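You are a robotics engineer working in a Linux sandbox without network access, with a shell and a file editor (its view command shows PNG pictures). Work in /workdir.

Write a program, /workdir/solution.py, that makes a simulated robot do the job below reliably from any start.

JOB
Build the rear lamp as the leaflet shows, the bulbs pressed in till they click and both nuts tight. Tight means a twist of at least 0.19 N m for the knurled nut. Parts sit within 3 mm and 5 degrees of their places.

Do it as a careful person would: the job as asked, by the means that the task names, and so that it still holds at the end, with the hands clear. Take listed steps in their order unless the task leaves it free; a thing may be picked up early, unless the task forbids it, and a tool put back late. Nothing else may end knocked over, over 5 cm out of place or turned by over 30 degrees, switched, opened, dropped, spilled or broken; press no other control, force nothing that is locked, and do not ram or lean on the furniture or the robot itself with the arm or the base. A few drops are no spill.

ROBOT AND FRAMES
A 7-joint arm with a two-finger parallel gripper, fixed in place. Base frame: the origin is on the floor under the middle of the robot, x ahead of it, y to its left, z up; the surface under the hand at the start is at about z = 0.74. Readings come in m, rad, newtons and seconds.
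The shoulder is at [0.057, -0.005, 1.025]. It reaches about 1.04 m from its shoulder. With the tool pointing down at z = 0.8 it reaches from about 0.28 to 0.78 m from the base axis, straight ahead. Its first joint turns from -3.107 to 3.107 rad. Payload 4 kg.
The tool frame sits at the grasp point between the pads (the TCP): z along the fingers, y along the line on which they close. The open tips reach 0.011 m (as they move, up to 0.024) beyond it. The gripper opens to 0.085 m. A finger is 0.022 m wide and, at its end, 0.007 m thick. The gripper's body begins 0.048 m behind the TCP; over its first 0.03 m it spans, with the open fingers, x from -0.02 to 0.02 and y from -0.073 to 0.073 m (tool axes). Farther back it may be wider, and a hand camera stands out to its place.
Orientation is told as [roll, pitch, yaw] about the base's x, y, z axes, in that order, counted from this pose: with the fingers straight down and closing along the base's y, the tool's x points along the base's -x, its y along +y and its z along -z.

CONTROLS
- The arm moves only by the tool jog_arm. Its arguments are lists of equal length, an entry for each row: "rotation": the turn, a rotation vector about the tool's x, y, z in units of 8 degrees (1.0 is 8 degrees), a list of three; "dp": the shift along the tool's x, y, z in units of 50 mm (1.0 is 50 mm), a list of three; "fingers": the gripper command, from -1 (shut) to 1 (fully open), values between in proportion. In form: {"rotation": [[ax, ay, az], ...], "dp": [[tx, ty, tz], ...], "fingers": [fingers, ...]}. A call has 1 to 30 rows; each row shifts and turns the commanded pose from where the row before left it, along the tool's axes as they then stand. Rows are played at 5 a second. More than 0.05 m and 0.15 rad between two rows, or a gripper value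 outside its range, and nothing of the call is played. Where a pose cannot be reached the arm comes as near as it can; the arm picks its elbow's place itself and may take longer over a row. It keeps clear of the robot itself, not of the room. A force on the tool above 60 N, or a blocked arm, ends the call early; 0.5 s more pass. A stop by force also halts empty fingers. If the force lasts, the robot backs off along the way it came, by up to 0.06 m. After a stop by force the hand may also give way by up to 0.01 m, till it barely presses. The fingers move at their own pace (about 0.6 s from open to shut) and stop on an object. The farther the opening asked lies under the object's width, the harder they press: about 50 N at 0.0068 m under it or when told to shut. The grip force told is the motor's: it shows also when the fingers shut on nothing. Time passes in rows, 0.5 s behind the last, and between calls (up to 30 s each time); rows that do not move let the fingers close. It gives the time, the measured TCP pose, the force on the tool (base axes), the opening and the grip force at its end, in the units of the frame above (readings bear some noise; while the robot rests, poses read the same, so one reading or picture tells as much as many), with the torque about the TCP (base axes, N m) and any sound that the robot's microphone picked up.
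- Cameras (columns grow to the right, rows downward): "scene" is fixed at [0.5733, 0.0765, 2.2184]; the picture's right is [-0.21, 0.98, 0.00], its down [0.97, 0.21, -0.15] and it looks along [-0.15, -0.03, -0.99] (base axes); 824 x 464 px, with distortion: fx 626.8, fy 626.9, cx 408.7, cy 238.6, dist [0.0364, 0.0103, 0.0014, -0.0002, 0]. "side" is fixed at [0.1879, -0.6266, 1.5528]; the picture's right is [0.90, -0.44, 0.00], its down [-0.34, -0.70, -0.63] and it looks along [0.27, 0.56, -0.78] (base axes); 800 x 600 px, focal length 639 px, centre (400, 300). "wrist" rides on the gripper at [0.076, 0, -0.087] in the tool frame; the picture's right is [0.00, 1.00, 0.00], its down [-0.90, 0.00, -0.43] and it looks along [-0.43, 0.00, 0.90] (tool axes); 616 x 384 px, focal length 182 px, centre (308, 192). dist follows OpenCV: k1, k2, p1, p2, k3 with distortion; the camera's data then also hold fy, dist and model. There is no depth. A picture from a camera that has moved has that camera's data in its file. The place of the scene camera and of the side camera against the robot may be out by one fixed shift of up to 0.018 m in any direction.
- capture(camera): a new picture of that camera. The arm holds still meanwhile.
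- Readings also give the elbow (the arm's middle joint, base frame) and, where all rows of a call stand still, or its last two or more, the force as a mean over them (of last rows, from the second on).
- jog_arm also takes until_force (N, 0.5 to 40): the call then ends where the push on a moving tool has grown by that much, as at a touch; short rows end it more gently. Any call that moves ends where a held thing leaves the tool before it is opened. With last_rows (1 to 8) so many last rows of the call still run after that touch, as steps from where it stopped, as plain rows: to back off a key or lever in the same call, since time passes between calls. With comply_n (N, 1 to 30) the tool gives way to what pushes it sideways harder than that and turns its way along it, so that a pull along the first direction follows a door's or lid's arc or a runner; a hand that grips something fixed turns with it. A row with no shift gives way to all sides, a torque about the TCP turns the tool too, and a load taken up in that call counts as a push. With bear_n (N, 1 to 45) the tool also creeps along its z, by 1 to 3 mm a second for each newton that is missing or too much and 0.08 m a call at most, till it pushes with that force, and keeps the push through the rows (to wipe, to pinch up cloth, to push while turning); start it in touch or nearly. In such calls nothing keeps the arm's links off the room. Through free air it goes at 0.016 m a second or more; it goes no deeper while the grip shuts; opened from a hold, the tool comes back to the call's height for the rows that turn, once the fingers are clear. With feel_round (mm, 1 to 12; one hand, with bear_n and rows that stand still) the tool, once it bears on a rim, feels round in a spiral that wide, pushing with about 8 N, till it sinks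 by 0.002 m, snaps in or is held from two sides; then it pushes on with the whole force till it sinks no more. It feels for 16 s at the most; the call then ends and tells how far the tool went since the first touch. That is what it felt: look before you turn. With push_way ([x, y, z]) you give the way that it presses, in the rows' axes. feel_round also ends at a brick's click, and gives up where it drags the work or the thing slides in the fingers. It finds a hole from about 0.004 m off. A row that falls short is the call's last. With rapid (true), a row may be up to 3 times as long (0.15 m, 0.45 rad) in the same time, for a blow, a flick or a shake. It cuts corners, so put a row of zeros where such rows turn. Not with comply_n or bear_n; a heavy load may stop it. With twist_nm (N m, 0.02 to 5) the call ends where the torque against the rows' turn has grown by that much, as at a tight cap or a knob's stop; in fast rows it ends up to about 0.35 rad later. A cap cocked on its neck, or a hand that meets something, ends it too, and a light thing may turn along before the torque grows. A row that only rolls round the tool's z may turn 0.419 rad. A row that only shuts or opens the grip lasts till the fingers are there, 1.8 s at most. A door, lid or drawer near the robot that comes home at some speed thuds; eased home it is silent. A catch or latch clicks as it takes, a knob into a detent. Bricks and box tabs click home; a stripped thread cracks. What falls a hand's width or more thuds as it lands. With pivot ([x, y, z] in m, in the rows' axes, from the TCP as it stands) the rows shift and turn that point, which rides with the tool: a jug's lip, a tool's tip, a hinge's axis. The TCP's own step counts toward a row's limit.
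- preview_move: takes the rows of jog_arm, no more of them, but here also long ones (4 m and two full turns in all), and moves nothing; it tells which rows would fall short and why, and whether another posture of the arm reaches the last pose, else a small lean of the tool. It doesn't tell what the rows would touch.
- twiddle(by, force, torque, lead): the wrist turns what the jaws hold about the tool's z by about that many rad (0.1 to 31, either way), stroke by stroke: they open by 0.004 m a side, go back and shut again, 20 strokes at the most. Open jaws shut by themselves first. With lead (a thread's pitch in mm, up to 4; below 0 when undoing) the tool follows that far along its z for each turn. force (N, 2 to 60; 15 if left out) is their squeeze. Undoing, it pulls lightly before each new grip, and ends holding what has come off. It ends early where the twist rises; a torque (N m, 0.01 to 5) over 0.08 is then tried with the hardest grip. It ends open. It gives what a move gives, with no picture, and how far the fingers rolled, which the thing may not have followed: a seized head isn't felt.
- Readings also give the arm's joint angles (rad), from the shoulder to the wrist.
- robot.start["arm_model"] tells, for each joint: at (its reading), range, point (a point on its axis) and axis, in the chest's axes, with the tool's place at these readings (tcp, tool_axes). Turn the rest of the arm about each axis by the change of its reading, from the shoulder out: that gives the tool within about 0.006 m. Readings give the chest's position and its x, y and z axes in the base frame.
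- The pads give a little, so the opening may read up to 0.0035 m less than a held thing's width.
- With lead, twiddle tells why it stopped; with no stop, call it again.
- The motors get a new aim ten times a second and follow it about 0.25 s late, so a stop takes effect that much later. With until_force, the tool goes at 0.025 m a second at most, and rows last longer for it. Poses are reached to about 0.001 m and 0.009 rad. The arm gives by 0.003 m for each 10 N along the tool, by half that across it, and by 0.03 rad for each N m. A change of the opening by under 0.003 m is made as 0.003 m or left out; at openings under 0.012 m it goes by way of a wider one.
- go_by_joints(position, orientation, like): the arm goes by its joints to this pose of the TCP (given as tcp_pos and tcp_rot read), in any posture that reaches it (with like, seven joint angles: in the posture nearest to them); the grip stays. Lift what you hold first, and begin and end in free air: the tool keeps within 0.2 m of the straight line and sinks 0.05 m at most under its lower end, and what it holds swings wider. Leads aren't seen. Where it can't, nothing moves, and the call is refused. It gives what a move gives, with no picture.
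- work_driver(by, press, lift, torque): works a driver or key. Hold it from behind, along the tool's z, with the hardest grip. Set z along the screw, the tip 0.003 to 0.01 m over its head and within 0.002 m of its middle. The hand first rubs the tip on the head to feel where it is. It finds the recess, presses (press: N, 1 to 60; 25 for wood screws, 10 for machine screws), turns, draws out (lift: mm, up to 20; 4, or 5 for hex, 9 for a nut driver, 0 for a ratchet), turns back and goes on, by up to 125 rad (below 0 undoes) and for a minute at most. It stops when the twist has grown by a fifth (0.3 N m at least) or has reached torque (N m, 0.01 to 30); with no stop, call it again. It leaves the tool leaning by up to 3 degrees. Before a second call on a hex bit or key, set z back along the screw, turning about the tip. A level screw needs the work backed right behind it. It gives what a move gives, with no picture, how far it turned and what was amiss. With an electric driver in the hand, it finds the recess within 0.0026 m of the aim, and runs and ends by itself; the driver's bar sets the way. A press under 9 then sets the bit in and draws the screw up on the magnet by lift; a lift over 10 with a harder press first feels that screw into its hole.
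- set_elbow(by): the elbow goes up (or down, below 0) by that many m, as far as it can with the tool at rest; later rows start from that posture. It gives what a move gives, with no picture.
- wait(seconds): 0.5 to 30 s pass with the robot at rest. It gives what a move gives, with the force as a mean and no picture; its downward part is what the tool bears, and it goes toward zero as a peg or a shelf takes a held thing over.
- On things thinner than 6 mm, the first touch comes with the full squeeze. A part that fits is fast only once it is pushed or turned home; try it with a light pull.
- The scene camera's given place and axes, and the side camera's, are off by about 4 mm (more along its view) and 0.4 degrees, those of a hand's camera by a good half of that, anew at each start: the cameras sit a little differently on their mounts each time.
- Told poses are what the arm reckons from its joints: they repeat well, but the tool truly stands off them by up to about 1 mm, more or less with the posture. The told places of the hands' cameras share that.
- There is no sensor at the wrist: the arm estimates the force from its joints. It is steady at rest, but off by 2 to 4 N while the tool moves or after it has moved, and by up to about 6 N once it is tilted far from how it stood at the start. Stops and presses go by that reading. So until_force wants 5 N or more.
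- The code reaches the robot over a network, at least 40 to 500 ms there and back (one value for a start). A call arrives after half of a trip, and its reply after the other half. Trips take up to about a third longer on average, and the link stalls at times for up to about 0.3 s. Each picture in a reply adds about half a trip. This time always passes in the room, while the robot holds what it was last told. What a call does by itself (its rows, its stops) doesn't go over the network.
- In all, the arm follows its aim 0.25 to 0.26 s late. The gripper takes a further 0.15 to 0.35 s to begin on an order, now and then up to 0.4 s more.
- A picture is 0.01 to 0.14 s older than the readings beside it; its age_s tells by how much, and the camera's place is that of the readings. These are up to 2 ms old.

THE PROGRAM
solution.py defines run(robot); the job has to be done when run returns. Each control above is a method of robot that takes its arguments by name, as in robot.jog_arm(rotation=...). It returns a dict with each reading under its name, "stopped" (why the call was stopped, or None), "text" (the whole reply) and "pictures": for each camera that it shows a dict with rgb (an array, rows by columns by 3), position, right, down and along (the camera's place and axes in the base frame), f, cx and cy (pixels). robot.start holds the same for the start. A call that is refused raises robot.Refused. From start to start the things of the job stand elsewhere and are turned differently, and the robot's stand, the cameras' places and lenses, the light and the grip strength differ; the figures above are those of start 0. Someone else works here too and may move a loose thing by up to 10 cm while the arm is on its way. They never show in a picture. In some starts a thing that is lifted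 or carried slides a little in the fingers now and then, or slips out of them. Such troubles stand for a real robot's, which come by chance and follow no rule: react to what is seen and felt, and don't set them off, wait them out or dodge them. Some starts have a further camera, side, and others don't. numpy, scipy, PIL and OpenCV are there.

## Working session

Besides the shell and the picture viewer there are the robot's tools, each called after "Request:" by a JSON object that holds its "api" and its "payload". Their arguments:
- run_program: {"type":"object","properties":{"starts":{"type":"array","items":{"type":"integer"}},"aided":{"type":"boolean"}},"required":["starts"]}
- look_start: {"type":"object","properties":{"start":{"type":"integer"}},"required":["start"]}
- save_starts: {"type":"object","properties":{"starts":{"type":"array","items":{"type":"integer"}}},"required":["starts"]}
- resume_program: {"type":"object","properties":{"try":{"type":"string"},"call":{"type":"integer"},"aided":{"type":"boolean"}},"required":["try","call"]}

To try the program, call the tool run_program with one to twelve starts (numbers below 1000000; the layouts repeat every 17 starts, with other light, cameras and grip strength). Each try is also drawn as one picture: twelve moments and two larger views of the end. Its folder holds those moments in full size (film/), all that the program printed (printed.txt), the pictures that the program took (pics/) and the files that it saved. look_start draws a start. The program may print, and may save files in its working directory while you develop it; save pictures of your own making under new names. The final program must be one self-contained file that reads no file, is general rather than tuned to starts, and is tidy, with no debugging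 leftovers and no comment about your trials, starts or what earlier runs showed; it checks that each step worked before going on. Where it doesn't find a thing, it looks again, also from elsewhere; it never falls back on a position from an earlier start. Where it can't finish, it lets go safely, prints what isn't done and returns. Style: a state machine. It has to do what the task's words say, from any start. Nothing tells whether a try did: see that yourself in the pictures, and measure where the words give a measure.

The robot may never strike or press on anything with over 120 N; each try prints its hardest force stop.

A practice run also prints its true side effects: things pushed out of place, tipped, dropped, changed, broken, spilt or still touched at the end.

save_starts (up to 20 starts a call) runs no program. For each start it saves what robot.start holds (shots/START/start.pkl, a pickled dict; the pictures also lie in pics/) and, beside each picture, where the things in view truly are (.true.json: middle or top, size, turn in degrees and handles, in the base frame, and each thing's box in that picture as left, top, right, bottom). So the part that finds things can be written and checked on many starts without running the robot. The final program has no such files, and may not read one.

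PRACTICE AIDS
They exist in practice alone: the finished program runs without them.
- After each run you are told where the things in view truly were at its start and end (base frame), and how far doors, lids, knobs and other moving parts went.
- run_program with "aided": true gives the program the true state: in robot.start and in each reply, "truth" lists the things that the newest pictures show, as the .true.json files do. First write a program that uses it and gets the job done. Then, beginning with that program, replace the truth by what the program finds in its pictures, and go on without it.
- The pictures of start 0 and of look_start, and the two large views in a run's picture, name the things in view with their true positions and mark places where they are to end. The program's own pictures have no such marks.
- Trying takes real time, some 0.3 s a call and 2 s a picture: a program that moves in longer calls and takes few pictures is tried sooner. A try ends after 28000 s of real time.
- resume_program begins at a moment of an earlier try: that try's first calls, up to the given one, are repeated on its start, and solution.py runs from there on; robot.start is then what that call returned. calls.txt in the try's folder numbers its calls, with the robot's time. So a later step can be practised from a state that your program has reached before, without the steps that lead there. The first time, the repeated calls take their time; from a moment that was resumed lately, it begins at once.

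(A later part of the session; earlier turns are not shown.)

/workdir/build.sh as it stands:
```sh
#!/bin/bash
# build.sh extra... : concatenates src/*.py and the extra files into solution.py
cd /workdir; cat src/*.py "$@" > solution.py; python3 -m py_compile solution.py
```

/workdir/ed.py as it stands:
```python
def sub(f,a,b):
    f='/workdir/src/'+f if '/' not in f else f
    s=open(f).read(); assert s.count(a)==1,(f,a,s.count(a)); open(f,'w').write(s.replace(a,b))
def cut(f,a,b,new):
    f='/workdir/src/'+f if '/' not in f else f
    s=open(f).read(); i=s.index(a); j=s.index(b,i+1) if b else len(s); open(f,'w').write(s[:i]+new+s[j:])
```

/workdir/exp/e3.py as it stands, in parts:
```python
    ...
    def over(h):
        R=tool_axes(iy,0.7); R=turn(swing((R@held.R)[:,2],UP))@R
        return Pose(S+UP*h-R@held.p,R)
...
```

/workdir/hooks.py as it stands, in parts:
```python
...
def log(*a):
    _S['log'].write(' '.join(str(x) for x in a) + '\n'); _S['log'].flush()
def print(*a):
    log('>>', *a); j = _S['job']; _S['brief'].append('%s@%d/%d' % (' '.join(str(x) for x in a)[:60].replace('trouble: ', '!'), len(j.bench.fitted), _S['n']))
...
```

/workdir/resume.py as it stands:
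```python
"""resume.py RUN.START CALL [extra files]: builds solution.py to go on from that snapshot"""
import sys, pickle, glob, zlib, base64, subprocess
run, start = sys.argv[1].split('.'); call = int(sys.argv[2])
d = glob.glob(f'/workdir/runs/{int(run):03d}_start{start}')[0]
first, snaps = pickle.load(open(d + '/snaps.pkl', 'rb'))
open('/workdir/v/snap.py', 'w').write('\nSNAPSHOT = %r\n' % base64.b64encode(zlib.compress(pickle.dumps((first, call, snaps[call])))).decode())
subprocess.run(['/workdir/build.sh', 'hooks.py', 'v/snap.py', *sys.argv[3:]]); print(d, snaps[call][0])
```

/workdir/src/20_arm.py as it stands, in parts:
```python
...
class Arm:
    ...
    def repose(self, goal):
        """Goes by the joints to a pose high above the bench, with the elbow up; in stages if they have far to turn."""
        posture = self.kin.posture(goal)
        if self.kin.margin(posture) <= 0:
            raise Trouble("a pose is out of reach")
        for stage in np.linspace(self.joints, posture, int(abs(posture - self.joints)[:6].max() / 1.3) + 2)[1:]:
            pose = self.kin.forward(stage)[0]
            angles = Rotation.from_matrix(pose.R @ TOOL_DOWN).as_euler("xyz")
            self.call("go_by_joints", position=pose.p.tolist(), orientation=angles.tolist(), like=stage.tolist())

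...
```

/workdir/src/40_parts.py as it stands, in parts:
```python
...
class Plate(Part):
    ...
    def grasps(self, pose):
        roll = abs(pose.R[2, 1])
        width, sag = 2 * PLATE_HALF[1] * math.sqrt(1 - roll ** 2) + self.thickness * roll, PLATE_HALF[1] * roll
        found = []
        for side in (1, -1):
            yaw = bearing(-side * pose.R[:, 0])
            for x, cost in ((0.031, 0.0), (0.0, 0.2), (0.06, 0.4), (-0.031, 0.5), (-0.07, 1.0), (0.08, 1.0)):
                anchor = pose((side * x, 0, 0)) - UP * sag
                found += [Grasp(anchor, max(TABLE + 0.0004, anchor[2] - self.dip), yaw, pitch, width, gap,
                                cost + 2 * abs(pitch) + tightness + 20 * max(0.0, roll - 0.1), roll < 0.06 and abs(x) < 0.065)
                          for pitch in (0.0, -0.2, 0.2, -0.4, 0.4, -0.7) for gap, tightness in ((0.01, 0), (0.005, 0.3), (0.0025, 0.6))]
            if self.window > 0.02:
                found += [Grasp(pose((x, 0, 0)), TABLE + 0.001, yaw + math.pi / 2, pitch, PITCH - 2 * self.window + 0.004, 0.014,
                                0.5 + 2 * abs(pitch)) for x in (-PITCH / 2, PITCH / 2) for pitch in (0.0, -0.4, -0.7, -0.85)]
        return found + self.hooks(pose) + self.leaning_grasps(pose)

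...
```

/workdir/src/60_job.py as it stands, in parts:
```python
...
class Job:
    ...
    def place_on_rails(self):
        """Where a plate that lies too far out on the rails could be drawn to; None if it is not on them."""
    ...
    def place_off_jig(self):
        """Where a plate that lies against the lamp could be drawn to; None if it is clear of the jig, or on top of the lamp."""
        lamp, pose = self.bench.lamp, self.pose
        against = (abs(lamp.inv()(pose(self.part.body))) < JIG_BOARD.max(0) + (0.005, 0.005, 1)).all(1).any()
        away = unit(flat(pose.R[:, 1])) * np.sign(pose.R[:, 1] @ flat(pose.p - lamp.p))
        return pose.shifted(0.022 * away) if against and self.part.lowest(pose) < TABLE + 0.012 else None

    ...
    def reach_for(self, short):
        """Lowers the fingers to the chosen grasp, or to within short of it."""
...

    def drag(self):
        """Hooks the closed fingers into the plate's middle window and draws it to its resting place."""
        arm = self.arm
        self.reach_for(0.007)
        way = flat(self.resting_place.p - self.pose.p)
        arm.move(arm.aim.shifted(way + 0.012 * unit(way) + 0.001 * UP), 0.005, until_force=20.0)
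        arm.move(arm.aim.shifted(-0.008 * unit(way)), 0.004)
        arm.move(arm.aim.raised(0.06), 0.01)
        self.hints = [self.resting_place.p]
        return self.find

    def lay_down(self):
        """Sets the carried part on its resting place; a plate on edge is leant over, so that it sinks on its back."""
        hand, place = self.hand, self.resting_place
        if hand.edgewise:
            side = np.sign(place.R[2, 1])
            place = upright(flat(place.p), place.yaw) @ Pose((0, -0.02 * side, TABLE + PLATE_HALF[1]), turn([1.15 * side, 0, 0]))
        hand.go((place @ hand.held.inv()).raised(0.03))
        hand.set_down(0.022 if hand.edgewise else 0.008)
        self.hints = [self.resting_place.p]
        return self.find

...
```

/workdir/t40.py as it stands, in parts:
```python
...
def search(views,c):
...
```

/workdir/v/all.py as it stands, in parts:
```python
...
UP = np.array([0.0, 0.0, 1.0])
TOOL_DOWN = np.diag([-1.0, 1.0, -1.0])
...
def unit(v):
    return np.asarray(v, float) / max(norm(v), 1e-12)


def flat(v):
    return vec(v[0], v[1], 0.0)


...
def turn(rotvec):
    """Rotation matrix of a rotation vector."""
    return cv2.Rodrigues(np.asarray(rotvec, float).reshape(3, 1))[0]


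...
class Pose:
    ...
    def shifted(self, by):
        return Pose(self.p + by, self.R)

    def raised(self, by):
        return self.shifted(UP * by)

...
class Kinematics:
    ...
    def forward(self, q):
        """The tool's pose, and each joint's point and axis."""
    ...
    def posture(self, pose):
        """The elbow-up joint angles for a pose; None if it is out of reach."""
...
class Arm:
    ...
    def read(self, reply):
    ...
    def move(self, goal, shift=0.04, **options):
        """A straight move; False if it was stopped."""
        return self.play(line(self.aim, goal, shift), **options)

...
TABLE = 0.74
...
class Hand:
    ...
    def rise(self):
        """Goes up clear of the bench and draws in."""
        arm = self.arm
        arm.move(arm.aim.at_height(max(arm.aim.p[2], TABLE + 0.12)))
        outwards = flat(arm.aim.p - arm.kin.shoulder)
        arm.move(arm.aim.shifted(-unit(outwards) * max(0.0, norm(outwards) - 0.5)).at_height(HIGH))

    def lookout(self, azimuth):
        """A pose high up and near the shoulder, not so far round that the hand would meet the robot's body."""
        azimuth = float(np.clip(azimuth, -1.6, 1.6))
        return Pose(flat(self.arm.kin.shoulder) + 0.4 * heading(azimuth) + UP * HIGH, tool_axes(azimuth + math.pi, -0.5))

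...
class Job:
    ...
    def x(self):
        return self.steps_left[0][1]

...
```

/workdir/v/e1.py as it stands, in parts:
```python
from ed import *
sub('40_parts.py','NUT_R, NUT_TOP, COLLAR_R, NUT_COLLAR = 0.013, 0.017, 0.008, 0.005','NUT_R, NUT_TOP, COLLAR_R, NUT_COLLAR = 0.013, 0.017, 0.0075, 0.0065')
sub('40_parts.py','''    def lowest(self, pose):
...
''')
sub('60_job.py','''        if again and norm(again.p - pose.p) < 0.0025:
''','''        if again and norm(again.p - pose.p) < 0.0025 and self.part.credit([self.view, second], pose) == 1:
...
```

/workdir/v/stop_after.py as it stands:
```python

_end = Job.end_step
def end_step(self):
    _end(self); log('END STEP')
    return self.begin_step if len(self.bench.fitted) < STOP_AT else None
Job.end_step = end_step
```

Request:
{"api": "resume_program", "payload": {"try": "051_start125", "call": 168, "aided": true}}

```text
start 125: the program ran to its end; ended at 565 s after 115 calls; force stops 0; side effects: none; picture: runs/054_start125/film.png
truly, at the start (base frame, m): lamp gasket middle [0.294, 0.543, 0.756], turned 46.0 degrees; lamp reflector middle [0.219, 0.601, 0.762], turned 45.0 degrees; amber lens middle [0.622, 0.4, 0.756], turned 106.0 degrees; red lens middle [0.821, 0.366, 0.756], turned 4.0 degrees; white lens middle [0.52, 0.473, 0.756], turned 8.0 degrees; lamp bezel middle [0.178, 0.704, 0.755], turned 47.0 degrees; lamp bulb middle [0.67, 0.197, 0.749], turned -107.0 degrees; lamp bulb middle [0.617, 0.03, 0.749], turned -139.0 degrees; lamp bulb middle [0.327, 0.252, 0.749], turned 113.0 degrees; knurled nut middle [0.304, 0.348, 0.748], turned -96.0 degrees; knurled nut middle [0.578, 0.099, 0.748], turned 87.0 degrees
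truly, at the end (base frame, m): lamp gasket middle [0.452, 0.383, 0.774], turned -45.0 degrees; lamp reflector middle [0.453, 0.383, 0.784], turned 135.0 degrees; amber lens middle [0.622, 0.4, 0.756], turned 106.0 degrees; red lens middle [0.821, 0.366, 0.756], turned 4.0 degrees; white lens middle [0.52, 0.473, 0.756], turned 8.0 degrees; lamp bezel middle [0.178, 0.704, 0.755], turned 47.0 degrees; lamp bulb middle [0.67, 0.197, 0.749], turned -107.0 degrees; lamp bulb middle [0.617, 0.03, 0.749], turned -139.0 degrees; lamp bulb middle [0.327, 0.252, 0.749], turned 113.0 degrees; knurled nut middle [0.294, 0.342, 0.748], turned -101.0 degrees; knurled nut middle [0.578, 0.099, 0.748], turned 87.0 degrees; leaflet middle [0.672, 0.625, 0.873], turned -34.0 degrees
!something is in the way at the reflector@1/195; !something is in the way at the reflector@1/208; !something is in the way at the reflector@1/221
```

```bash
cd /workdir && grep -v "^      fit\|#" runs/054_start125/log.txt | cut -c1-200 | head -50
```

```text
[find] step 1 call 168 shot 0 t=346 p=[0.409 0.381 0.86 ] q=[ 0.9  0.7  0.2  1.5 -0.1  0.9 -1.2]
    found reflector [0.3607 0.3703 0.7597] tilt 0.40 [([0.36, 0.37, 0.759], 23)] cpu 1.2
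[plan] step 1 call 175 shot 2 t=357 p=[0.436 0.279 0.863] q=[ 0.5  0.6 -0.2  1.7  0.1  0.9  0.1]
    grasp 221 cost 1.46 risk 11.00 ease 1.00 pitch 0.30 w 0.000/0.000 rest [0.3473 0.3569 0.7523] plates 0 cpu 1.3
[drag] step 1 call 175 shot 2 t=357 p=[0.436 0.279 0.863] q=[ 0.5  0.6 -0.2  1.7  0.1  0.9  0.1]
[find] step 1 call 183 shot 3 t=374 p=[0.344 0.348 0.845] q=[ 0.2  0.8 -0.8  1.8  0.3  0.8  1.3]
    found reflector [0.357  0.3679 0.7486] tilt 0.00 [([0.357, 0.367, 0.753], 11)] cpu 1.5
[plan] step 1 call 190 shot 5 t=386 p=[0.383 0.257 0.863] q=[ 0.5  0.5 -0.2  1.9  0.1  0.8  0.1]
    grasp 217 cost -0.84 risk 6.08 ease 1.00 pitch 0.00 w 0.000/0.000 rest [0.3415 0.3523 0.7406] plates 0 cpu 1.5
[drag] step 1 call 190 shot 5 t=386 p=[0.383 0.257 0.863] q=[ 0.5  0.5 -0.2  1.9  0.1  0.8  0.1]
>> trouble: something is in the way at the reflector
[recover] step 1 call 195 shot 6 t=397 p=[0.357 0.368 0.78 ] q=[ 0.6  0.8 -0.5  1.7  0.6  0.7  1. ]
[find] step 1 call 196 shot 6 t=398 p=[0.357 0.368 0.83 ] q=[ 0.5  0.7 -0.6  1.7  0.5  0.9  1.1]
    found reflector [0.356  0.3664 0.7481] tilt 0.00 [([0.356, 0.366, 0.753], 10)] cpu 1.4
[plan] step 1 call 203 shot 8 t=409 p=[0.392 0.268 0.864] q=[ 0.5  0.5 -0.2  1.8  0.1  0.8  0.1]
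    grasp 219 cost -0.84 risk 7.61 ease 1.00 pitch 0.00 w 0.000/0.000 rest [0.3404 0.3508 0.7401] plates 0 cpu 1.5
[drag] step 1 call 203 shot 8 t=409 p=[0.392 0.268 0.864] q=[ 0.5  0.5 -0.2  1.8  0.1  0.8  0.1]
>> trouble: something is in the way at the reflector
[recover] step 1 call 208 shot 9 t=421 p=[0.356 0.366 0.779] q=[ 1.   0.7  0.2  1.8 -0.2  0.7 -1.5]
[find] step 1 call 209 shot 9 t=422 p=[0.356 0.366 0.83 ] q=[ 1.1  0.6  0.2  1.7 -0.2  0.8 -1.5]
    found reflector [0.3577 0.3646 0.748 ] tilt 0.00 [([0.356, 0.366, 0.753], 10)] cpu 0.9
[plan] step 1 call 216 shot 11 t=433 p=[0.391 0.267 0.863] q=[ 0.5  0.5 -0.2  1.8  0.1  0.8  0.1]
    grasp 216 cost -1.00 risk 7.81 ease 1.00 pitch 0.00 w 0.000/0.000 rest [0.3422 0.349  0.74  ] plates 0 cpu 1.6
[drag] step 1 call 216 shot 11 t=433 p=[0.391 0.267 0.863] q=[ 0.5  0.5 -0.2  1.8  0.1  0.8  0.1]
>> trouble: something is in the way at the reflector
[recover] step 1 call 221 shot 12 t=443 p=[0.358 0.365 0.781] q=[ 0.8  0.7 -0.1  1.8  0.2  0.7 -0.2]
[find] step 1 call 222 shot 12 t=444 p=[0.358 0.364 0.831] q=[ 0.8  0.6 -0.2  1.7  0.1  0.8 -0.2]
    found reflector [0.3565 0.3662 0.7538] tilt 0.16 [([0.356, 0.366, 0.753], 10)] cpu 1.4
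[plan] step 1 call 229 shot 14 t=453 p=[0.392 0.264 0.863] q=[ 0.5  0.5 -0.2  1.9  0.1  0.8  0.1]
    grasp 223 cost 1.46 risk 7.51 ease 1.00 pitch 0.30 w 0.000/0.000 rest [0.3418 0.3516 0.7459] plates 0 cpu 1.3
[drag] step 1 call 229 shot 14 t=453 p=[0.392 0.264 0.863] q=[ 0.5  0.5 -0.2  1.9  0.1  0.8  0.1]
[find] step 1 call 237 shot 15 t=471 p=[0.334 0.351 0.837] q=[ 1.4  0.7  0.5  1.8  0.   0.8 -1.8]
    found reflector [0.3378 0.3521 0.7485] tilt 0.00 [([0.338, 0.352, 0.748], 0)] cpu 21.6
[plan] step 1 call 251 shot 22 t=511 p=[0.373 0.255 0.864] q=[ 0.9  0.5  0.3  1.9 -0.2  0.8  0.4]
    grasp 108 cost 0.00 risk 0.00 ease 0.79 pitch 0.00 w 0.058/0.078 rest None plates 1 cpu 3.1
[take] step 1 call 251 shot 22 t=511 p=[0.373 0.255 0.864] q=[ 0.9  0.5  0.3  1.9 -0.2  0.8  0.4]
[bring] step 1 call 264 shot 24 t=534 p=[0.356 0.327 0.79 ] q=[ 1.3  0.7  0.7  1.9 -0.7  0.8 -1.2]
      held [-30.8   0.   11.5] now [ 0.8 -0.   0. ] 0.1  TRUE [ 0.1 -0.8  1.1] 0
      held [-30.8   0.   11.5] now [ 0.7 -0.  -0. ] 0.1  TRUE [ 0.6 -0.4  0.4] 0
    lined up [   0.5   -0.4   38.8 -124.5   -0.2   38.8]
[insert] step 1 call 275 shot 26 t=553 p=[0.431 0.404 0.83 ] q=[ 0.8  0.8 -0.1  1.4  0.1  0.9  1.4]
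      height 38.8 (enough 20.0) low 38.7
      held [-30.8   0.   11.5] now [ 0.7 -0.   0. ] 0.1  TRUE [-0.1 -0.4  0.4] 0
      height 5.2 (enough 20.0) low 4.9
[check] step 1 call 281 shot 27 t=563 p=[0.431 0.404 0.856] q=[ 0.7  0.7 -0.2  1.4  0.1  1.   1.4]
    seen reflector [ 0.8 -0.8  0.7] 0.001 end_step
    true [[0.0, -0.6, 12.3, 0]]
END STEP
```

```bash
cd /workdir && python - <<'E'
from ed import *
cut('60_job.py','    def drag(self):','    def lay_down','''    def drag(self):
        """Hooks the closed fingers into the plate's middle window and draws it; off the jig they follow it down."""
        arm, on_rails = self.arm, self.place_on_rails()
        self.reach_for(0.007 if on_rails else 0.016)
        way = flat(self.resting_place.p - self.pose.p)
        if on_rails:
            arm.move(arm.aim.shifted(way + 0.012 * unit(way) + 0.001 * UP), 0.005, until_force=20.0)
            arm.move(arm.aim.shifted(-0.008 * unit(way)), 0.004)
        else:
            arm.move(arm.aim.shifted(way), 0.002, bear_n=7.0, push_way=(-UP @ arm.aim.R).tolist())
        arm.move(arm.pose.raised(0.06), 0.01)
        self.hints = [self.resting_place.p]
        return self.find

''')
sub('60_job.py','pose.shifted(0.022 * away)','pose.shifted(0.032 * away)')
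E
cat > v/x305.py <<'E'
STOP_AT = 1
MOST_TROUBLES = 3
MOST_TAKES = 5
VERBOSE = ('drag',)
E
python resume.py 51.305 52 v/stop_after.py v/x305.py
```

```text
/workdir/runs/051_start305 find
```

Request:
{"api": "resume_program", "payload": {"try": "051_start305", "call": 52, "aided": true}}

```text
start 305: the program ran to its end; ended at 310 s after 85 calls; force stops 0; side effects: none; picture: runs/055_start305/film.png
truly, at the start (base frame, m): lamp gasket middle [0.315, 0.581, 0.756], turned 47.0 degrees; lamp reflector middle [0.254, 0.636, 0.762], turned 45.0 degrees; amber lens middle [0.401, 0.302, 0.756], turned 5.0 degrees; red lens middle [0.681, 0.398, 0.756], turned 44.0 degrees; white lens middle [0.621, 0.49, 0.756], turned 131.0 degrees; lamp bezel middle [0.165, 0.697, 0.757], turned 46.0 degrees; lamp bulb middle [0.488, 0.185, 0.749], turned -116.0 degrees; lamp bulb middle [0.767, 0.062, 0.749], turned -102.0 degrees; lamp bulb middle [0.738, 0.241, 0.749], turned -17.0 degrees; knurled nut middle [0.658, 0.105, 0.748], turned -104.0 degrees; knurled nut middle [0.319, 0.348, 0.748], turned 119.0 degrees
truly, at the end (base frame, m): lamp gasket middle [0.431, 0.358, 0.742], turned 134.0 degrees; lamp reflector middle [0.254, 0.636, 0.762], turned 45.0 degrees; amber lens middle [0.388, 0.292, 0.756], turned 0.0 degrees; red lens middle [0.681, 0.398, 0.756], turned 44.0 degrees; white lens middle [0.621, 0.49, 0.756], turned 131.0 degrees; lamp bezel middle [0.165, 0.697, 0.757], turned 46.0 degrees; lamp bulb middle [0.488, 0.185, 0.749], turned -116.0 degrees; lamp bulb middle [0.767, 0.062, 0.749], turned -102.0 degrees; lamp bulb middle [0.738, 0.241, 0.749], turned -17.0 degrees; knurled nut middle [0.658, 0.105,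 0.748], turned -104.0 degrees; knurled nut middle [0.319, 0.348, 0.748], turned 119.0 degrees
!the fingers did not close on the gasket@0/103; !the fingers did not close on the gasket@0/125; !the gasket cannot be fitted@0/134; not done: fit the gasket, fit the reflector, fit the bulb, f@0/137
```

```bash
cd /workdir && grep -v "^      fit" runs/055_start305/log.txt | cut -c1-200 | head -40; sed -i 's/STOP_AT = 1/STOP_AT = 2/' v/x305.py; python resume.py 51.125 168 v/stop_after.py v/x305.py
```

```text
[find] step 0 call 52 shot 0 t=129 p=[0.414 0.39  0.84 ] q=[ 0.8  0.7 -0.   1.5  0.   0.9  1.5]
    found gasket [0.4436 0.3745 0.7563] tilt 0.51 [([0.445, 0.374, 0.756], 29)] cpu 1.3
[plan] step 0 call 59 shot 2 t=142 p=[0.444 0.288 0.863] q=[ 0.9  0.6  0.4  1.7 -0.3  0.9  0.4]
    grasp 217 cost 1.66 risk 12.63 ease 1.00 pitch 0.50 w 0.000/0.000 rest [0.4217 0.3526 0.7546] plates 0 cpu 1.7
[drag] step 0 call 59 shot 2 t=142 p=[0.444 0.288 0.863] q=[ 0.9  0.6  0.4  1.7 -0.3  0.9  0.4]
      #60 jog_arm t=150 p=[0.4492, 0.3682, 0.8151] F=[-1.4, -0.6, 0.7] T=[0.16, -0.29, 0.07] w=0.0000/39 stop='' heard=None 
      #61 jog_arm t=152 p=[0.4489, 0.3681, 0.8151] F=[-1.6, -0.5, 0.6] T=[0.09, -0.32, 0.06] w=0.0000/38 stop='' heard=None 
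      #63 jog_arm t=154 p=[0.4505, 0.3676, 0.815] F=[-1.6, -0.5, 0.3] T=[0.08, -0.28, -0.01] w=0.0000/39 stop='' heard=None 
      #64 jog_arm t=157 p=[0.4505, 0.3673, 0.7819] F=[-0.3, 0.9, 0.9] T=[-0.18, -0.02, 0.22] w=0.0000/38 stop='touch' heard=None 
      #65 jog_arm t=161 p=[0.4283, 0.347, 0.7728] F=[2.9, 3.6, 5.7] T=[0.01, -0.07, 0.18] w=0.0000/38 stop='' heard=None 
      #66 jog_arm t=163 p=[0.4285, 0.3473, 0.821] F=[0.1, -1.9, 0.8] T=[0.28, -0.03, -0.08] w=0.0000/39 stop='' heard=None 
[find] step 0 call 66 shot 3 t=163 p=[0.428 0.347 0.821] q=[ 0.3  0.8 -0.3  1.6 -0.4  0.9  2. ]
    found gasket [0.4305 0.3621 0.7478] tilt 0.16 [([0.432, 0.362, 0.747], 10)] cpu 1.5
[plan] step 0 call 74 shot 5 t=178 p=[0.445 0.25  0.864] q=[ 0.8  0.6  0.4  1.7 -0.3  0.9  0.5]
    grasp 217 cost 1.66 risk 13.55 ease 1.00 pitch 0.50 w 0.000/0.000 rest [0.4082 0.3396 0.7459] plates 0 cpu 2.0
[drag] step 0 call 74 shot 5 t=178 p=[0.445 0.25  0.864] q=[ 0.8  0.6  0.4  1.7 -0.3  0.9  0.5]
      #75 jog_arm t=187 p=[0.4354, 0.3559, 0.8146] F=[-0.7, 0.1, 1.5] T=[-0.11, -0.15, 0.19] w=0.0000/38 stop='' heard=None 
      #76 jog_arm t=188 p=[0.4357, 0.3555, 0.8145] F=[-0.8, 0.2, 1.6] T=[-0.13, -0.21, 0.19] w=0.0000/39 stop='' heard=None 
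      #78 jog_arm t=190 p=[0.4368, 0.3558, 0.8148] F=[-1.0, -0.1, 2.0] T=[-0.04, -0.3, 0.12] w=0.0000/39 stop='' heard=None 
      #79 jog_arm t=193 p=[0.437, 0.3563, 0.7694] F=[0.4, 0.1, 4.1] T=[-0.11, -0.09, 0.24] w=0.0000/38 stop='' heard=None 
      #80 jog_arm t=198 p=[0.416, 0.3357, 0.7659] F=[2.6, 2.4, 6.8] T=[0.06, -0.17, 0.1] w=0.0000/38 stop='' heard=None 
      #81 jog_arm t=200 p=[0.4163, 0.3362, 0.8204] F=[-1.5, 1.5, 1.7] T=[-0.19, -0.31, -0.01] w=0.0000/38 stop='' heard=None 
[find] step 0 call 81 shot 6 t=200 p=[0.416 0.336 0.82 ] q=[ 0.3  0.8 -0.3  1.6 -0.4  0.9  2. ]
    found gasket [0.4142 0.3424 0.7424] tilt 0.00 [([0.415, 0.342, 0.742], 0)] cpu 1.2
[plan] step 0 call 89 shot 8 t=215 p=[0.431 0.236 0.863] q=[ 0.8  0.5  0.4  1.8 -0.3  0.8  0.5]
    grasp 1 cost 0.30 risk 0.06 ease 1.00 pitch 0.00 w 0.058/0.068 rest None plates 0 cpu 3.8
[take] step 0 call 89 shot 8 t=215 p=[0.431 0.236 0.863] q=[ 0.8  0.5  0.4  1.8 -0.3  0.8  0.5]
>> trouble: the fingers did not close on the gasket
[recover] step 0 call 103 shot 10 t=244 p=[0.395 0.367 0.766] q=[ 0.8  0.8 -0.   1.7  0.   0.7  1.5]
[find] step 0 call 104 shot 10 t=246 p=[0.394 0.365 0.81 ] q=[ 0.8  0.7 -0.   1.7  0.   0.8  1.5]
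    found gasket [0.4245 0.353  0.7425] tilt 0.00 [([0.426, 0.353, 0.742], 0)] cpu 1.4
[plan] step 0 call 111 shot 12 t=259 p=[0.436 0.239 0.862] q=[ 0.8  0.6  0.4  1.8 -0.3  0.8  0.5]
    grasp 146 cost 1.00 risk 7.56 ease 1.00 pitch 0.00 w 0.058/0.063 rest None plates 0 cpu 3.0
[take] step 0 call 111 shot 12 t=259 p=[0.436 0.239 0.862] q=[ 0.8  0.6  0.4  1.8 -0.3  0.8  0.5]
>> trouble: the fingers did not close on the gasket
[recover] step 0 call 125 shot 14 t=288 p=[0.467 0.31  0.766] q=[ 1.1  0.9  0.7  1.6 -0.7  0.9 -0.8]
[find] step 0 call 126 shot 14 t=290 p=[0.467 0.309 0.808] q=[ 1.1  0.8  0.8  1.6 -0.7  1.  -0.9]
    found gasket [0.4295 0.358  0.7424] tilt 0.00 [([0.431, 0.358, 0.742], 0)] cpu 1.6
[plan] step 0 call 134 shot 16 t=304 p=[0.446 0.25  0.863] q=[ 0.8  0.6  0.4  1.7 -0.3  0.9  0.5]
>> trouble: the gasket cannot be fitted
/workdir/runs/051_start125 find
```

Request:
{"api": "resume_program", "payload": {"try": "051_start125", "call": 168, "aided": true}}

```text
start 125: the program ran to its end; ended at 444 s after 57 calls; force stops 0; side effects: none; picture: runs/056_start125/film.png
truly, at the start (base frame, m): lamp gasket middle [0.294, 0.543, 0.756], turned 46.0 degrees; lamp reflector middle [0.219, 0.601, 0.762], turned 45.0 degrees; amber lens middle [0.622, 0.4, 0.756], turned 106.0 degrees; red lens middle [0.821, 0.366, 0.756], turned 4.0 degrees; white lens middle [0.52, 0.473, 0.756], turned 8.0 degrees; lamp bezel middle [0.178, 0.704, 0.755], turned 47.0 degrees; lamp bulb middle [0.67, 0.197, 0.749], turned -107.0 degrees; lamp bulb middle [0.617, 0.03, 0.749], turned -139.0 degrees; lamp bulb middle [0.327, 0.252, 0.749], turned 113.0 degrees; knurled nut middle [0.304, 0.348, 0.748], turned -96.0 degrees; knurled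 nut middle [0.578, 0.099, 0.748], turned 87.0 degrees
truly, at the end (base frame, m): lamp gasket middle [0.452, 0.383, 0.774], turned -45.0 degrees; lamp reflector middle [0.453, 0.383, 0.784], turned 135.0 degrees; amber lens middle [0.622, 0.4, 0.756], turned 106.0 degrees; red lens middle [0.821, 0.366, 0.756], turned 4.0 degrees; white lens middle [0.52, 0.473, 0.756], turned 8.0 degrees; lamp bezel middle [0.178, 0.704, 0.755], turned 47.0 degrees; lamp bulb middle [0.67, 0.197, 0.749], turned -107.0 degrees; lamp bulb middle [0.617, 0.03, 0.749], turned -139.0 degrees; lamp bulb middle [0.327, 0.252, 0.749], turned 113.0 degrees; knurled nut middle [0.296, 0.342, 0.748], turned -97.0 degrees; knurled nut middle [0.578, 0.099, 0.748], turned 87.0 degrees; leaflet middle [0.672, 0.625, 0.873], turned -34.0 degrees
slid@1
```

```bash
cd /workdir && grep -v "^      fit" runs/056_start125/log.txt | cut -c1-200 | head -22
```

```text
[find] step 1 call 168 shot 0 t=346 p=[0.409 0.381 0.86 ] q=[ 0.9  0.7  0.2  1.5 -0.1  0.9 -1.2]
    found reflector [0.3606 0.3704 0.7598] tilt 0.40 [([0.36, 0.37, 0.759], 23)] cpu 1.6
[plan] step 1 call 175 shot 2 t=357 p=[0.436 0.279 0.863] q=[ 0.5  0.6 -0.2  1.7  0.1  0.9  0.1]
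    grasp 216 cost 1.00 risk 11.94 ease 1.00 pitch 0.00 w 0.000/0.000 rest [0.3402 0.3499 0.7524] plates 0 cpu 1.4
[drag] step 1 call 175 shot 2 t=357 p=[0.436 0.279 0.863] q=[ 0.5  0.6 -0.2  1.7  0.1  0.9  0.1]
      #176 jog_arm t=362 p=[0.3596, 0.3699, 0.8138] F=[1.1, -0.5, -0.3] T=[0.1, 0.18, -0.32] w=0.0000/47 stop='' heard=None 
      #177 jog_arm t=363 p=[0.3599, 0.3697, 0.8142] F=[1.0, -0.5, -0.6] T=[0.1, 0.17, -0.32] w=0.0000/48 stop='' heard=None 
      #179 jog_arm t=364 p=[0.3599, 0.3697, 0.8141] F=[1.0, -0.5, -0.5] T=[0.1, 0.16, -0.32] w=0.0000/48 stop='' heard=None 
      #180 jog_arm t=367 p=[0.3597, 0.3701, 0.7893] F=[-1.2, -0.4, -0.5] T=[0.08, -0.03, -0.06] w=0.0000/47 stop='touch' heard=None 
      #181 jog_arm t=371 p=[0.3393, 0.3481, 0.7739] F=[3.3, 2.8, 5.2] T=[-0.09, 0.35, -0.14] w=0.0000/49 stop='' heard=None 
      #182 jog_arm t=373 p=[0.34, 0.3479, 0.8152] F=[0.9, -0.2, -0.9] T=[0.03, 0.16, -0.13] w=0.0000/48 stop='' heard=None 
[find] step 1 call 182 shot 3 t=373 p=[0.34  0.348 0.815] q=[ 0.8  0.6 -0.2  1.8  0.2  0.7 -0.2]
    found reflector [0.3436 0.3497 0.7486] tilt 0.00 [([0.344, 0.349, 0.748], 0)] cpu 1.8
[plan] step 1 call 193 shot 5 t=391 p=[0.375 0.25  0.864] q=[ 0.7  0.5 -0.   1.9  0.   0.8  0.2]
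    grasp 109 cost 0.30 risk 0.06 ease 0.82 pitch 0.00 w 0.058/0.068 rest None plates 1 cpu 1.8
[take] step 1 call 193 shot 5 t=391 p=[0.375 0.25  0.864] q=[ 0.7  0.5 -0.   1.9  0.   0.8  0.2]
[bring] step 1 call 206 shot 7 t=413 p=[0.362 0.325 0.789] q=[ 1.1  0.7  0.4  1.9 -0.5  0.7 -1.3]
      held [-31.4   0.   11.3] now [0.7 0.  2.3] 2.4 SLID TRUE [ 0.4 -0.8  2.9] 2
      held [-31.4   0.   11.3] now [ 0.7 -0.   2.3] 0.2  TRUE [ 0.4 -1.3  2.3] 0
    lined up [   0.2    0.3   38.8 -124.8    0.7   39.4]
[insert] step 1 call 217 shot 9 t=432 p=[0.43  0.405 0.83 ] q=[ 0.7  0.8 -0.4  1.4  0.4  1.   1.2]
      height 39.4 (enough 20.0) low 38.2
```

```bash
cd /workdir && sed -n '50,54p;80,82p;98,104p' runs/055_start305/calls.txt | cut -c1-200; grep -h "did not close" runs/0[345]*/log.txt | sort | uniq -c; python - <<'E'
import glob,re
# grasps of flat plates on the table
for f in sorted(glob.glob('runs/0[345]*/log.txt')):
    L=open(f).read().split('\n')
    for i,l in enumerate(L):
        m=re.match(r'\s+found (gasket|bezel) \[\s*\S+\s+\S+\s+(\S+)\s*\] tilt 0.0[0-2]',l)
        if m and float(m[2].rstrip(']'))<0.7445:
            nxt=[x for x in L[i+1:i+30] if x.startswith('>>') or x.startswith('[bring') or x.startswith('[lay')]
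            g=[x for x in L[i+1:i+4] if 'grasp' in x]
            print(f[5:-8],m[1],g and re.search(r'pitch \S+ w \S+',g[0])[0],nxt and nxt[0][:50])
E
```

```text
50 125.7 s jog_arm
51 127.3 s jog_arm
52 129.1 s jog_arm
53 131.1 s jog_arm
54 135.4 s jog_arm
80 197.6 s jog_arm
81 199.8 s jog_arm
82 201.8 s jog_arm
98 235.2 s jog_arm
99 236.6 s jog_arm
100 238.0 s jog_arm
101 240.0 s jog_arm
102 242.1 s wait
103 244.5 s jog_arm
104 246.0 s jog_arm
      3 >> trouble: the fingers did not close on the gasket
      3 >> trouble: the fingers did not close on the nut
      1 >> trouble: the fingers did not close on the reflector
031_start91 bezel pitch 0.00 w 0.058/0.078 [bring] step 8 call 490 shot 112 t=873 p=[0.555 0.
036_start108 bezel pitch 0.00 w 0.058/0.078 [bring] step 8 call 506 shot 117 t=891 p=[0.577 0.
036_start110 bezel pitch 0.00 w 0.058/0.078 [bring] step 8 call 421 shot 92 t=640 p=[0.734 0.1
037_start1009 bezel pitch 0.00 w 0.058/0.078 [bring] step 8 call 553 shot 121 t=819 p=[0.576 0.
037_start1012 gasket pitch 0.20 w 0.058/0.078 [bring] step 0 call 69 shot 22 t=134 p=[ 0.454 -0.
050_start301 gasket pitch 0.00 w 0.058/0.078 >> trouble: the fingers did not close on the gaske
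050_start301 gasket pitch 0.00 w 0.058/0.078 [bring] step 0 call 94 shot 22 t=256 p=[ 0.658 -0.
051_start130 gasket pitch 0.20 w 0.058/0.063 [bring] step 0 call 72 shot 20 t=140 p=[0.257 0.37
055_start305 gasket pitch 0.00 w 0.058/0.068 >> trouble: the fingers did not close on the gaske
055_start305 gasket pitch 0.00 w 0.058/0.063 >> trouble: the fingers did not close on the gaske
055_start305 gasket [] >> trouble: the gasket cannot be fitted
```

```bash
cd /workdir && python - <<'E'
from ed import *
sub('40_parts.py',"max(TABLE + 0.0004, anchor[2] - self.dip)","max(TABLE - 0.0008, anchor[2] - self.dip)")
E
cat > v/x305.py <<'E'
STOP_AT = 1
MOST_TROUBLES = 3
MOST_TAKES = 7
VERBOSE = ('take',)
E
python resume.py 55.305 81 v/stop_after.py v/x305.py
```

```text
/workdir/runs/055_start305 find
```

Request:
{"api": "resume_program", "payload": {"try": "055_start305", "call": 81, "aided": true}}

```text
start 305: the program ran to its end; ended at 275 s after 39 calls; force stops 0; side effects: none; picture: runs/057_start305/film.png
truly, at the start (base frame, m): lamp gasket middle [0.315, 0.581, 0.756], turned 47.0 degrees; lamp reflector middle [0.254, 0.636, 0.762], turned 45.0 degrees; amber lens middle [0.401, 0.302, 0.756], turned 5.0 degrees; red lens middle [0.681, 0.398, 0.756], turned 44.0 degrees; white lens middle [0.621, 0.49, 0.756], turned 131.0 degrees; lamp bezel middle [0.165, 0.697, 0.757], turned 46.0 degrees; lamp bulb middle [0.488, 0.185, 0.749], turned -116.0 degrees; lamp bulb middle [0.767, 0.062, 0.749], turned -102.0 degrees; lamp bulb middle [0.738, 0.241, 0.749], turned -17.0 degrees; knurled nut middle [0.658, 0.105, 0.748], turned -104.0 degrees; knurled nut middle [0.319, 0.348, 0.748], turned 119.0 degrees
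truly, at the end (base frame, m): lamp gasket middle [0.488, 0.418, 0.774], turned 135.0 degrees; lamp reflector middle [0.254, 0.636, 0.762], turned 45.0 degrees; amber lens middle [0.388, 0.292, 0.756], turned 0.0 degrees; red lens middle [0.681, 0.398, 0.756], turned 44.0 degrees; white lens middle [0.621, 0.49, 0.756], turned 131.0 degrees; lamp bezel middle [0.165, 0.697, 0.757], turned 46.0 degrees; lamp bulb middle [0.488, 0.185, 0.749], turned -116.0 degrees; lamp bulb middle [0.767, 0.062, 0.749], turned -102.0 degrees; lamp bulb middle [0.738, 0.241, 0.749], turned -17.0 degrees; knurled nut middle [0.658, 0.105, 0.748], turned -104.0 degrees; knurled nut middle [0.319, 0.348, 0.748], turned 119.0 degrees; leaflet middle [0.748, 0.654, 0.873], turned -58.0 degrees
```

```bash
cd /workdir && grep -v "^      fit" runs/057_start305/log.txt | cut -c1-200 | head -50
```

```text
[find] step 0 call 81 shot 0 t=200 p=[0.416 0.336 0.82 ] q=[ 0.3  0.8 -0.3  1.6 -0.4  0.9  2. ]
    found gasket [0.414  0.3424 0.7425] tilt 0.00 [([0.415, 0.342, 0.742], 0)] cpu 1.6
[plan] step 0 call 89 shot 2 t=215 p=[0.431 0.237 0.864] q=[ 0.8  0.5  0.4  1.8 -0.3  0.8  0.5]
    grasp 1 cost 0.30 risk 0.14 ease 1.00 pitch 0.00 w 0.058/0.068 rest None plates 0 cpu 4.1
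[take] step 0 call 89 shot 2 t=215 p=[0.431 0.237 0.864] q=[ 0.8  0.5  0.4  1.8 -0.3  0.8  0.5]
      #90 jog_arm t=225 p=[0.3929, 0.3653, 0.8043] F=[1.2, 2.0, 2.7] T=[-0.34, 0.22, 0.01] w=0.0679/0 stop='' heard=None 
      #91 jog_arm t=226 p=[0.3931, 0.3652, 0.8048] F=[1.2, 2.0, 2.6] T=[-0.34, 0.22, 0.02] w=0.0679/0 stop='' heard=None 
      #93 jog_arm t=228 p=[0.3931, 0.3652, 0.8047] F=[1.2, 2.0, 2.6] T=[-0.34, 0.23, 0.03] w=0.0679/0 stop='' heard=None 
      #94 jog_arm t=231 p=[0.3932, 0.365, 0.7584] F=[0.1, 0.8, 1.7] T=[-0.09, 0.17, 0.11] w=0.0679/0 stop='' heard=None 
      #95 jog_arm t=233 p=[0.3933, 0.3651, 0.7588] F=[0.1, 0.8, 1.7] T=[-0.1, 0.16, 0.11] w=0.0679/0 stop='' heard=None 
      #97 jog_arm t=235 p=[0.3932, 0.3649, 0.7579] F=[0.2, 0.9, 1.3] T=[-0.16, 0.14, 0.15] w=0.0679/0 stop='' heard=None 
      #98 jog_arm t=236 p=[0.3932, 0.3649, 0.758] F=[0.2, 0.9, 1.2] T=[-0.15, 0.15, 0.15] w=0.0679/0 stop='' heard=None 
      #99 jog_arm t=238 p=[0.393, 0.3652, 0.7584] F=[-0.1, 0.6, 0.5] T=[-0.08, -0.04, -0.01] w=0.0679/0 stop='' heard=None 
      #100 jog_arm t=240 p=[0.3929, 0.3649, 0.7584] F=[-0.3, 1.1, 2.1] T=[0.18, 0.5, -0.07] w=0.0581/48 stop='' heard=None 
      #101 jog_arm t=242 p=[0.3926, 0.3645, 0.7889] F=[-0.4, 0.7, -0.3] T=[-0.14, 0.06, -0.09] w=0.0581/47 stop='' heard=None 
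[bring] step 0 call 101 shot 4 t=242 p=[0.393 0.364 0.789] q=[ 0.8  0.7 -0.   1.7  0.   0.7  1.5]
      held [-30.8  -0.   15.6] now [-1.2 -0.1 -0.1] 0.1  TRUE [-2.1 -0.3  0.4] 0
      held [-30.8  -0.   15.6] now [-1.4 -0.1 -0.2] 0.0  TRUE [-2.1 -0.2  0.7] 0
    lined up [ -0.4  -0.   39.3 124.6  -0.3  39.6]
[insert] step 0 call 112 shot 6 t=259 p=[0.464 0.44  0.828] q=[ 0.8  0.9 -0.   1.2  0.   1.1  1.5]
      height 39.6 (enough 20.0) low 39.1
      held [-30.8  -0.   15.6] now [-1.2 -0.1 -0.3] 0.3  TRUE [-2.3 -0.   0.7] 1
      height 1.5 (enough 20.0) low 1.0
[check] step 0 call 118 shot 7 t=272 p=[0.464 0.44  0.845] q=[ 0.8  0.9 -0.1  1.2  0.   1.1  1.5]
    seen gasket [ 0.4 -0.5  1. ] 0.006 end_step
    true [[-0.6, -1.1, 2.3, 0]]
END STEP
```

```bash
cd /workdir && cat > v/x126.py <<'E'
def RESUME(job):
    h, arm = job.hand, job.arm
    h.rise()
    goal = h.lookout(0.9); posture = arm.kin.posture(goal); log('posture', posture, 'now', arm.joints, arm.pose.p)
    def attempt(q):
        pose = arm.kin.forward(q)[0]
        try:
            r = arm.robot.go_by_joints(position=pose.p.tolist(), orientation=Rotation.from_matrix(pose.R @ TOOL_DOWN).as_euler("xyz").tolist(), like=q.tolist())
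            arm.read(r); arm.aim = arm.pose; log('ok', q, pose.p, '->', arm.joints); return True
        except arm.robot.Refused as e:
            log('refused', q, pose.p, 'tool z', pose.R[:, 2], e); return False
    q0 = arm.joints
    for q in np.linspace(q0, posture, 9)[1:]: attempt(q)
    return job.report
E
python resume.py 51.126 357 v/x126.py
```

```text
/workdir/runs/051_start126 lay_down
```

Request:
{"api": "resume_program", "payload": {"try": "051_start126", "call": 357, "aided": true}}

```text
start 126: the program ran to its end; ended at 618 s after 10 calls; force stops 0; side effects: ws globe3 is still touched; picture: runs/058_start126/film.png
truly, at the start (base frame, m): lamp gasket middle [0.199, 0.599, 0.756], turned 46.0 degrees; lamp reflector middle [0.148, 0.672, 0.762], turned 45.0 degrees; amber lens middle [0.497, 0.505, 0.756], turned 78.0 degrees; red lens middle [0.493, 0.158, 0.756], turned -4.0 degrees; white lens middle [0.683, 0.289, 0.756], turned 79.0 degrees; lamp bezel middle [0.077, 0.723, 0.757], turned 47.0 degrees; lamp bulb middle [0.713, 0.153, 0.749], turned -100.0 degrees; lamp bulb middle [0.571, 0.124, 0.749], turned -19.0 degrees; lamp bulb middle [0.256, 0.342, 0.749], turned -37.0 degrees; knurled nut middle [0.541, 0.427, 0.748], turned 103.0 degrees; knurled nut middle [0.468, 0.251, 0.748], turned 81.0 degrees
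truly, at the end (base frame, m): 
not done: fit the bulb, fit the amber lens, fit the red lens@4/367
```

```bash
cd /workdir && cat runs/058_start126/log.txt | cut -c1-230 | head -20
```

```text
posture [ 0.8949 -0.1399  0.      1.8708 -0.0031  0.9108  0.0065] now [ 0.756  0.614 -0.778  1.012 -2.752 -2.053  3.06 ] [0.2587 0.3515 1.1149]
ok [ 0.7734  0.5198 -0.6807  1.1194 -2.4084 -1.6825  2.6783] [0.3838 0.3986 1.1218] -> [ 0.789  0.513 -0.649  1.117 -2.423 -1.677  2.691]
ok [ 0.7907  0.4255 -0.5835  1.2267 -2.0648 -1.312   2.2966] [0.4876 0.4452 1.2067] -> [ 0.81   0.421 -0.55   1.225 -2.08  -1.304  2.302]
ok [ 0.8081  0.3313 -0.4863  1.3341 -1.7212 -0.9416  1.9149] [0.5207 0.4968 1.3219] -> [ 0.812  0.333 -0.485  1.333 -1.716 -0.946  1.911]
ok [ 0.8255  0.2371 -0.389   1.4414 -1.3776 -0.5711  1.5332] [0.4809 0.5483 1.401 ] -> [ 0.827  0.239 -0.393  1.438 -1.384 -0.578  1.545]
ok [ 0.8428  0.1428 -0.2918  1.5488 -1.034  -0.2006  1.1516] [0.4059 0.5791 1.4008] -> [ 0.829  0.143 -0.304  1.548 -1.011 -0.195  1.134]
ok [ 0.8602  0.0486 -0.1945  1.6561 -0.6903  0.1699  0.7699] [0.3415 0.5604 1.3239] -> [ 0.934  0.045 -0.115  1.66  -0.738  0.173  0.817]
ok [ 0.8776 -0.0457 -0.0973  1.7635 -0.3467  0.5404  0.3882] [0.3117 0.4711 1.2121] -> [ 0.904 -0.049 -0.068  1.766 -0.349  0.538  0.389]
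ok [ 0.8949 -0.1399  0.      1.8708 -0.0031  0.9108  0.0065] [0.3086 0.3132 1.12  ] -> [ 0.859 -0.141 -0.03   1.871 -0.009  0.911  0.016]
[report] step 4 call 367 shot 0 t=618 p=[0.309 0.312 1.12 ] q=[ 0.9 -0.1 -0.   1.9 -0.   0.9  0. ]
>> not done: fit the bulb, fit the amber lens, fit the red lens, fit the white lens, fit the bezel, fit the nut, fit the nut, tighten the nuts
```

```bash
cd /workdir && grep -c "was refused" runs/0[345]*/log.txt | grep -v ":0" ; grep -h -B1 "was refused" runs/0[34]*/log.txt | cut -c1-170 | head; grep -h "trouble:" runs/03[5-7]*/log.txt runs/046*/log.txt | sort | uniq -c | sort -rn; cat runs/047*/printed.txt | sort | uniq -c | sort -rn | head -20
```

```text
runs/051_start126/log.txt:5
     16 >> trouble: no way to take the gasket
      6 >> trouble: the bulb is no longer where it was
      5 >> trouble: the part left the fingers
      3 >> trouble: the gasket is not in sight
      2 >> trouble: the nut is no longer where it was
      2 >> trouble: the amber lens is no longer where it was
      1 >> trouble: the red lens is not in its place
      1 >> trouble: the red lens is no longer where it was
      1 >> trouble: the nut is not in sight
      1 >> trouble: the gasket is not in its place
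      1 >> trouble: the bulb is not in sight
      1 >> trouble: the bezel is no longer where it was
      1 >> trouble: the amber lens is not in its place
      1 >> trouble: something is in the way at the bezel
     10 the lamp is built
      4 trouble: the gasket is not in sight
      4 trouble: the bulb is not in sight
      3 trouble: the bulb does not stand in its socket
      2 trouble: the fingers did not close on the bulb
      2 trouble: the bulb is no longer where it was
      1 trouble: the part left the fingers
      1 trouble: the nut is no longer where it was
      1 trouble: the fingers did not close on the gasket
      1 trouble: the bulb does not go on from this hold
      1 not done: fit the gasket, fit the reflector, fit the bulb, fit the bulb, fit the bulb, fit the amber lens, fit the red lens, fit the white lens, fit the bezel, fit the nut, fit the nut, tighten the nuts
      1 not done: fit the bulb, fit the amber lens, fit the red lens, fit the white lens, fit the bezel, fit the nut, fit the nut, tighten the nuts
```

```bash
cd /workdir && python - <<'E'
from ed import *
sub('20_arm.py','''        """Goes by the joints to a pose high above the bench, with the elbow up; in stages if they have far to turn."""''','''        """Goes by the joints to a pose high above the bench, with the elbow up; in stages, short ones if the wrist turns over."""''')
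sub('20_arm.py','''        for stage in np.linspace(self.joints, posture, int(abs(posture - self.joints)[:6].max() / 1.3) + 2)[1:]:''','''        stride = 1.3 if self.joints[5] > 0 else 0.4
        for stage in np.linspace(self.joints, posture, int(abs(posture - self.joints)[:6].max() / stride) + 2)[1:]:''')
E
cp -r src v/src_059; ./build.sh hooks.py
```

```text
(no output)
```

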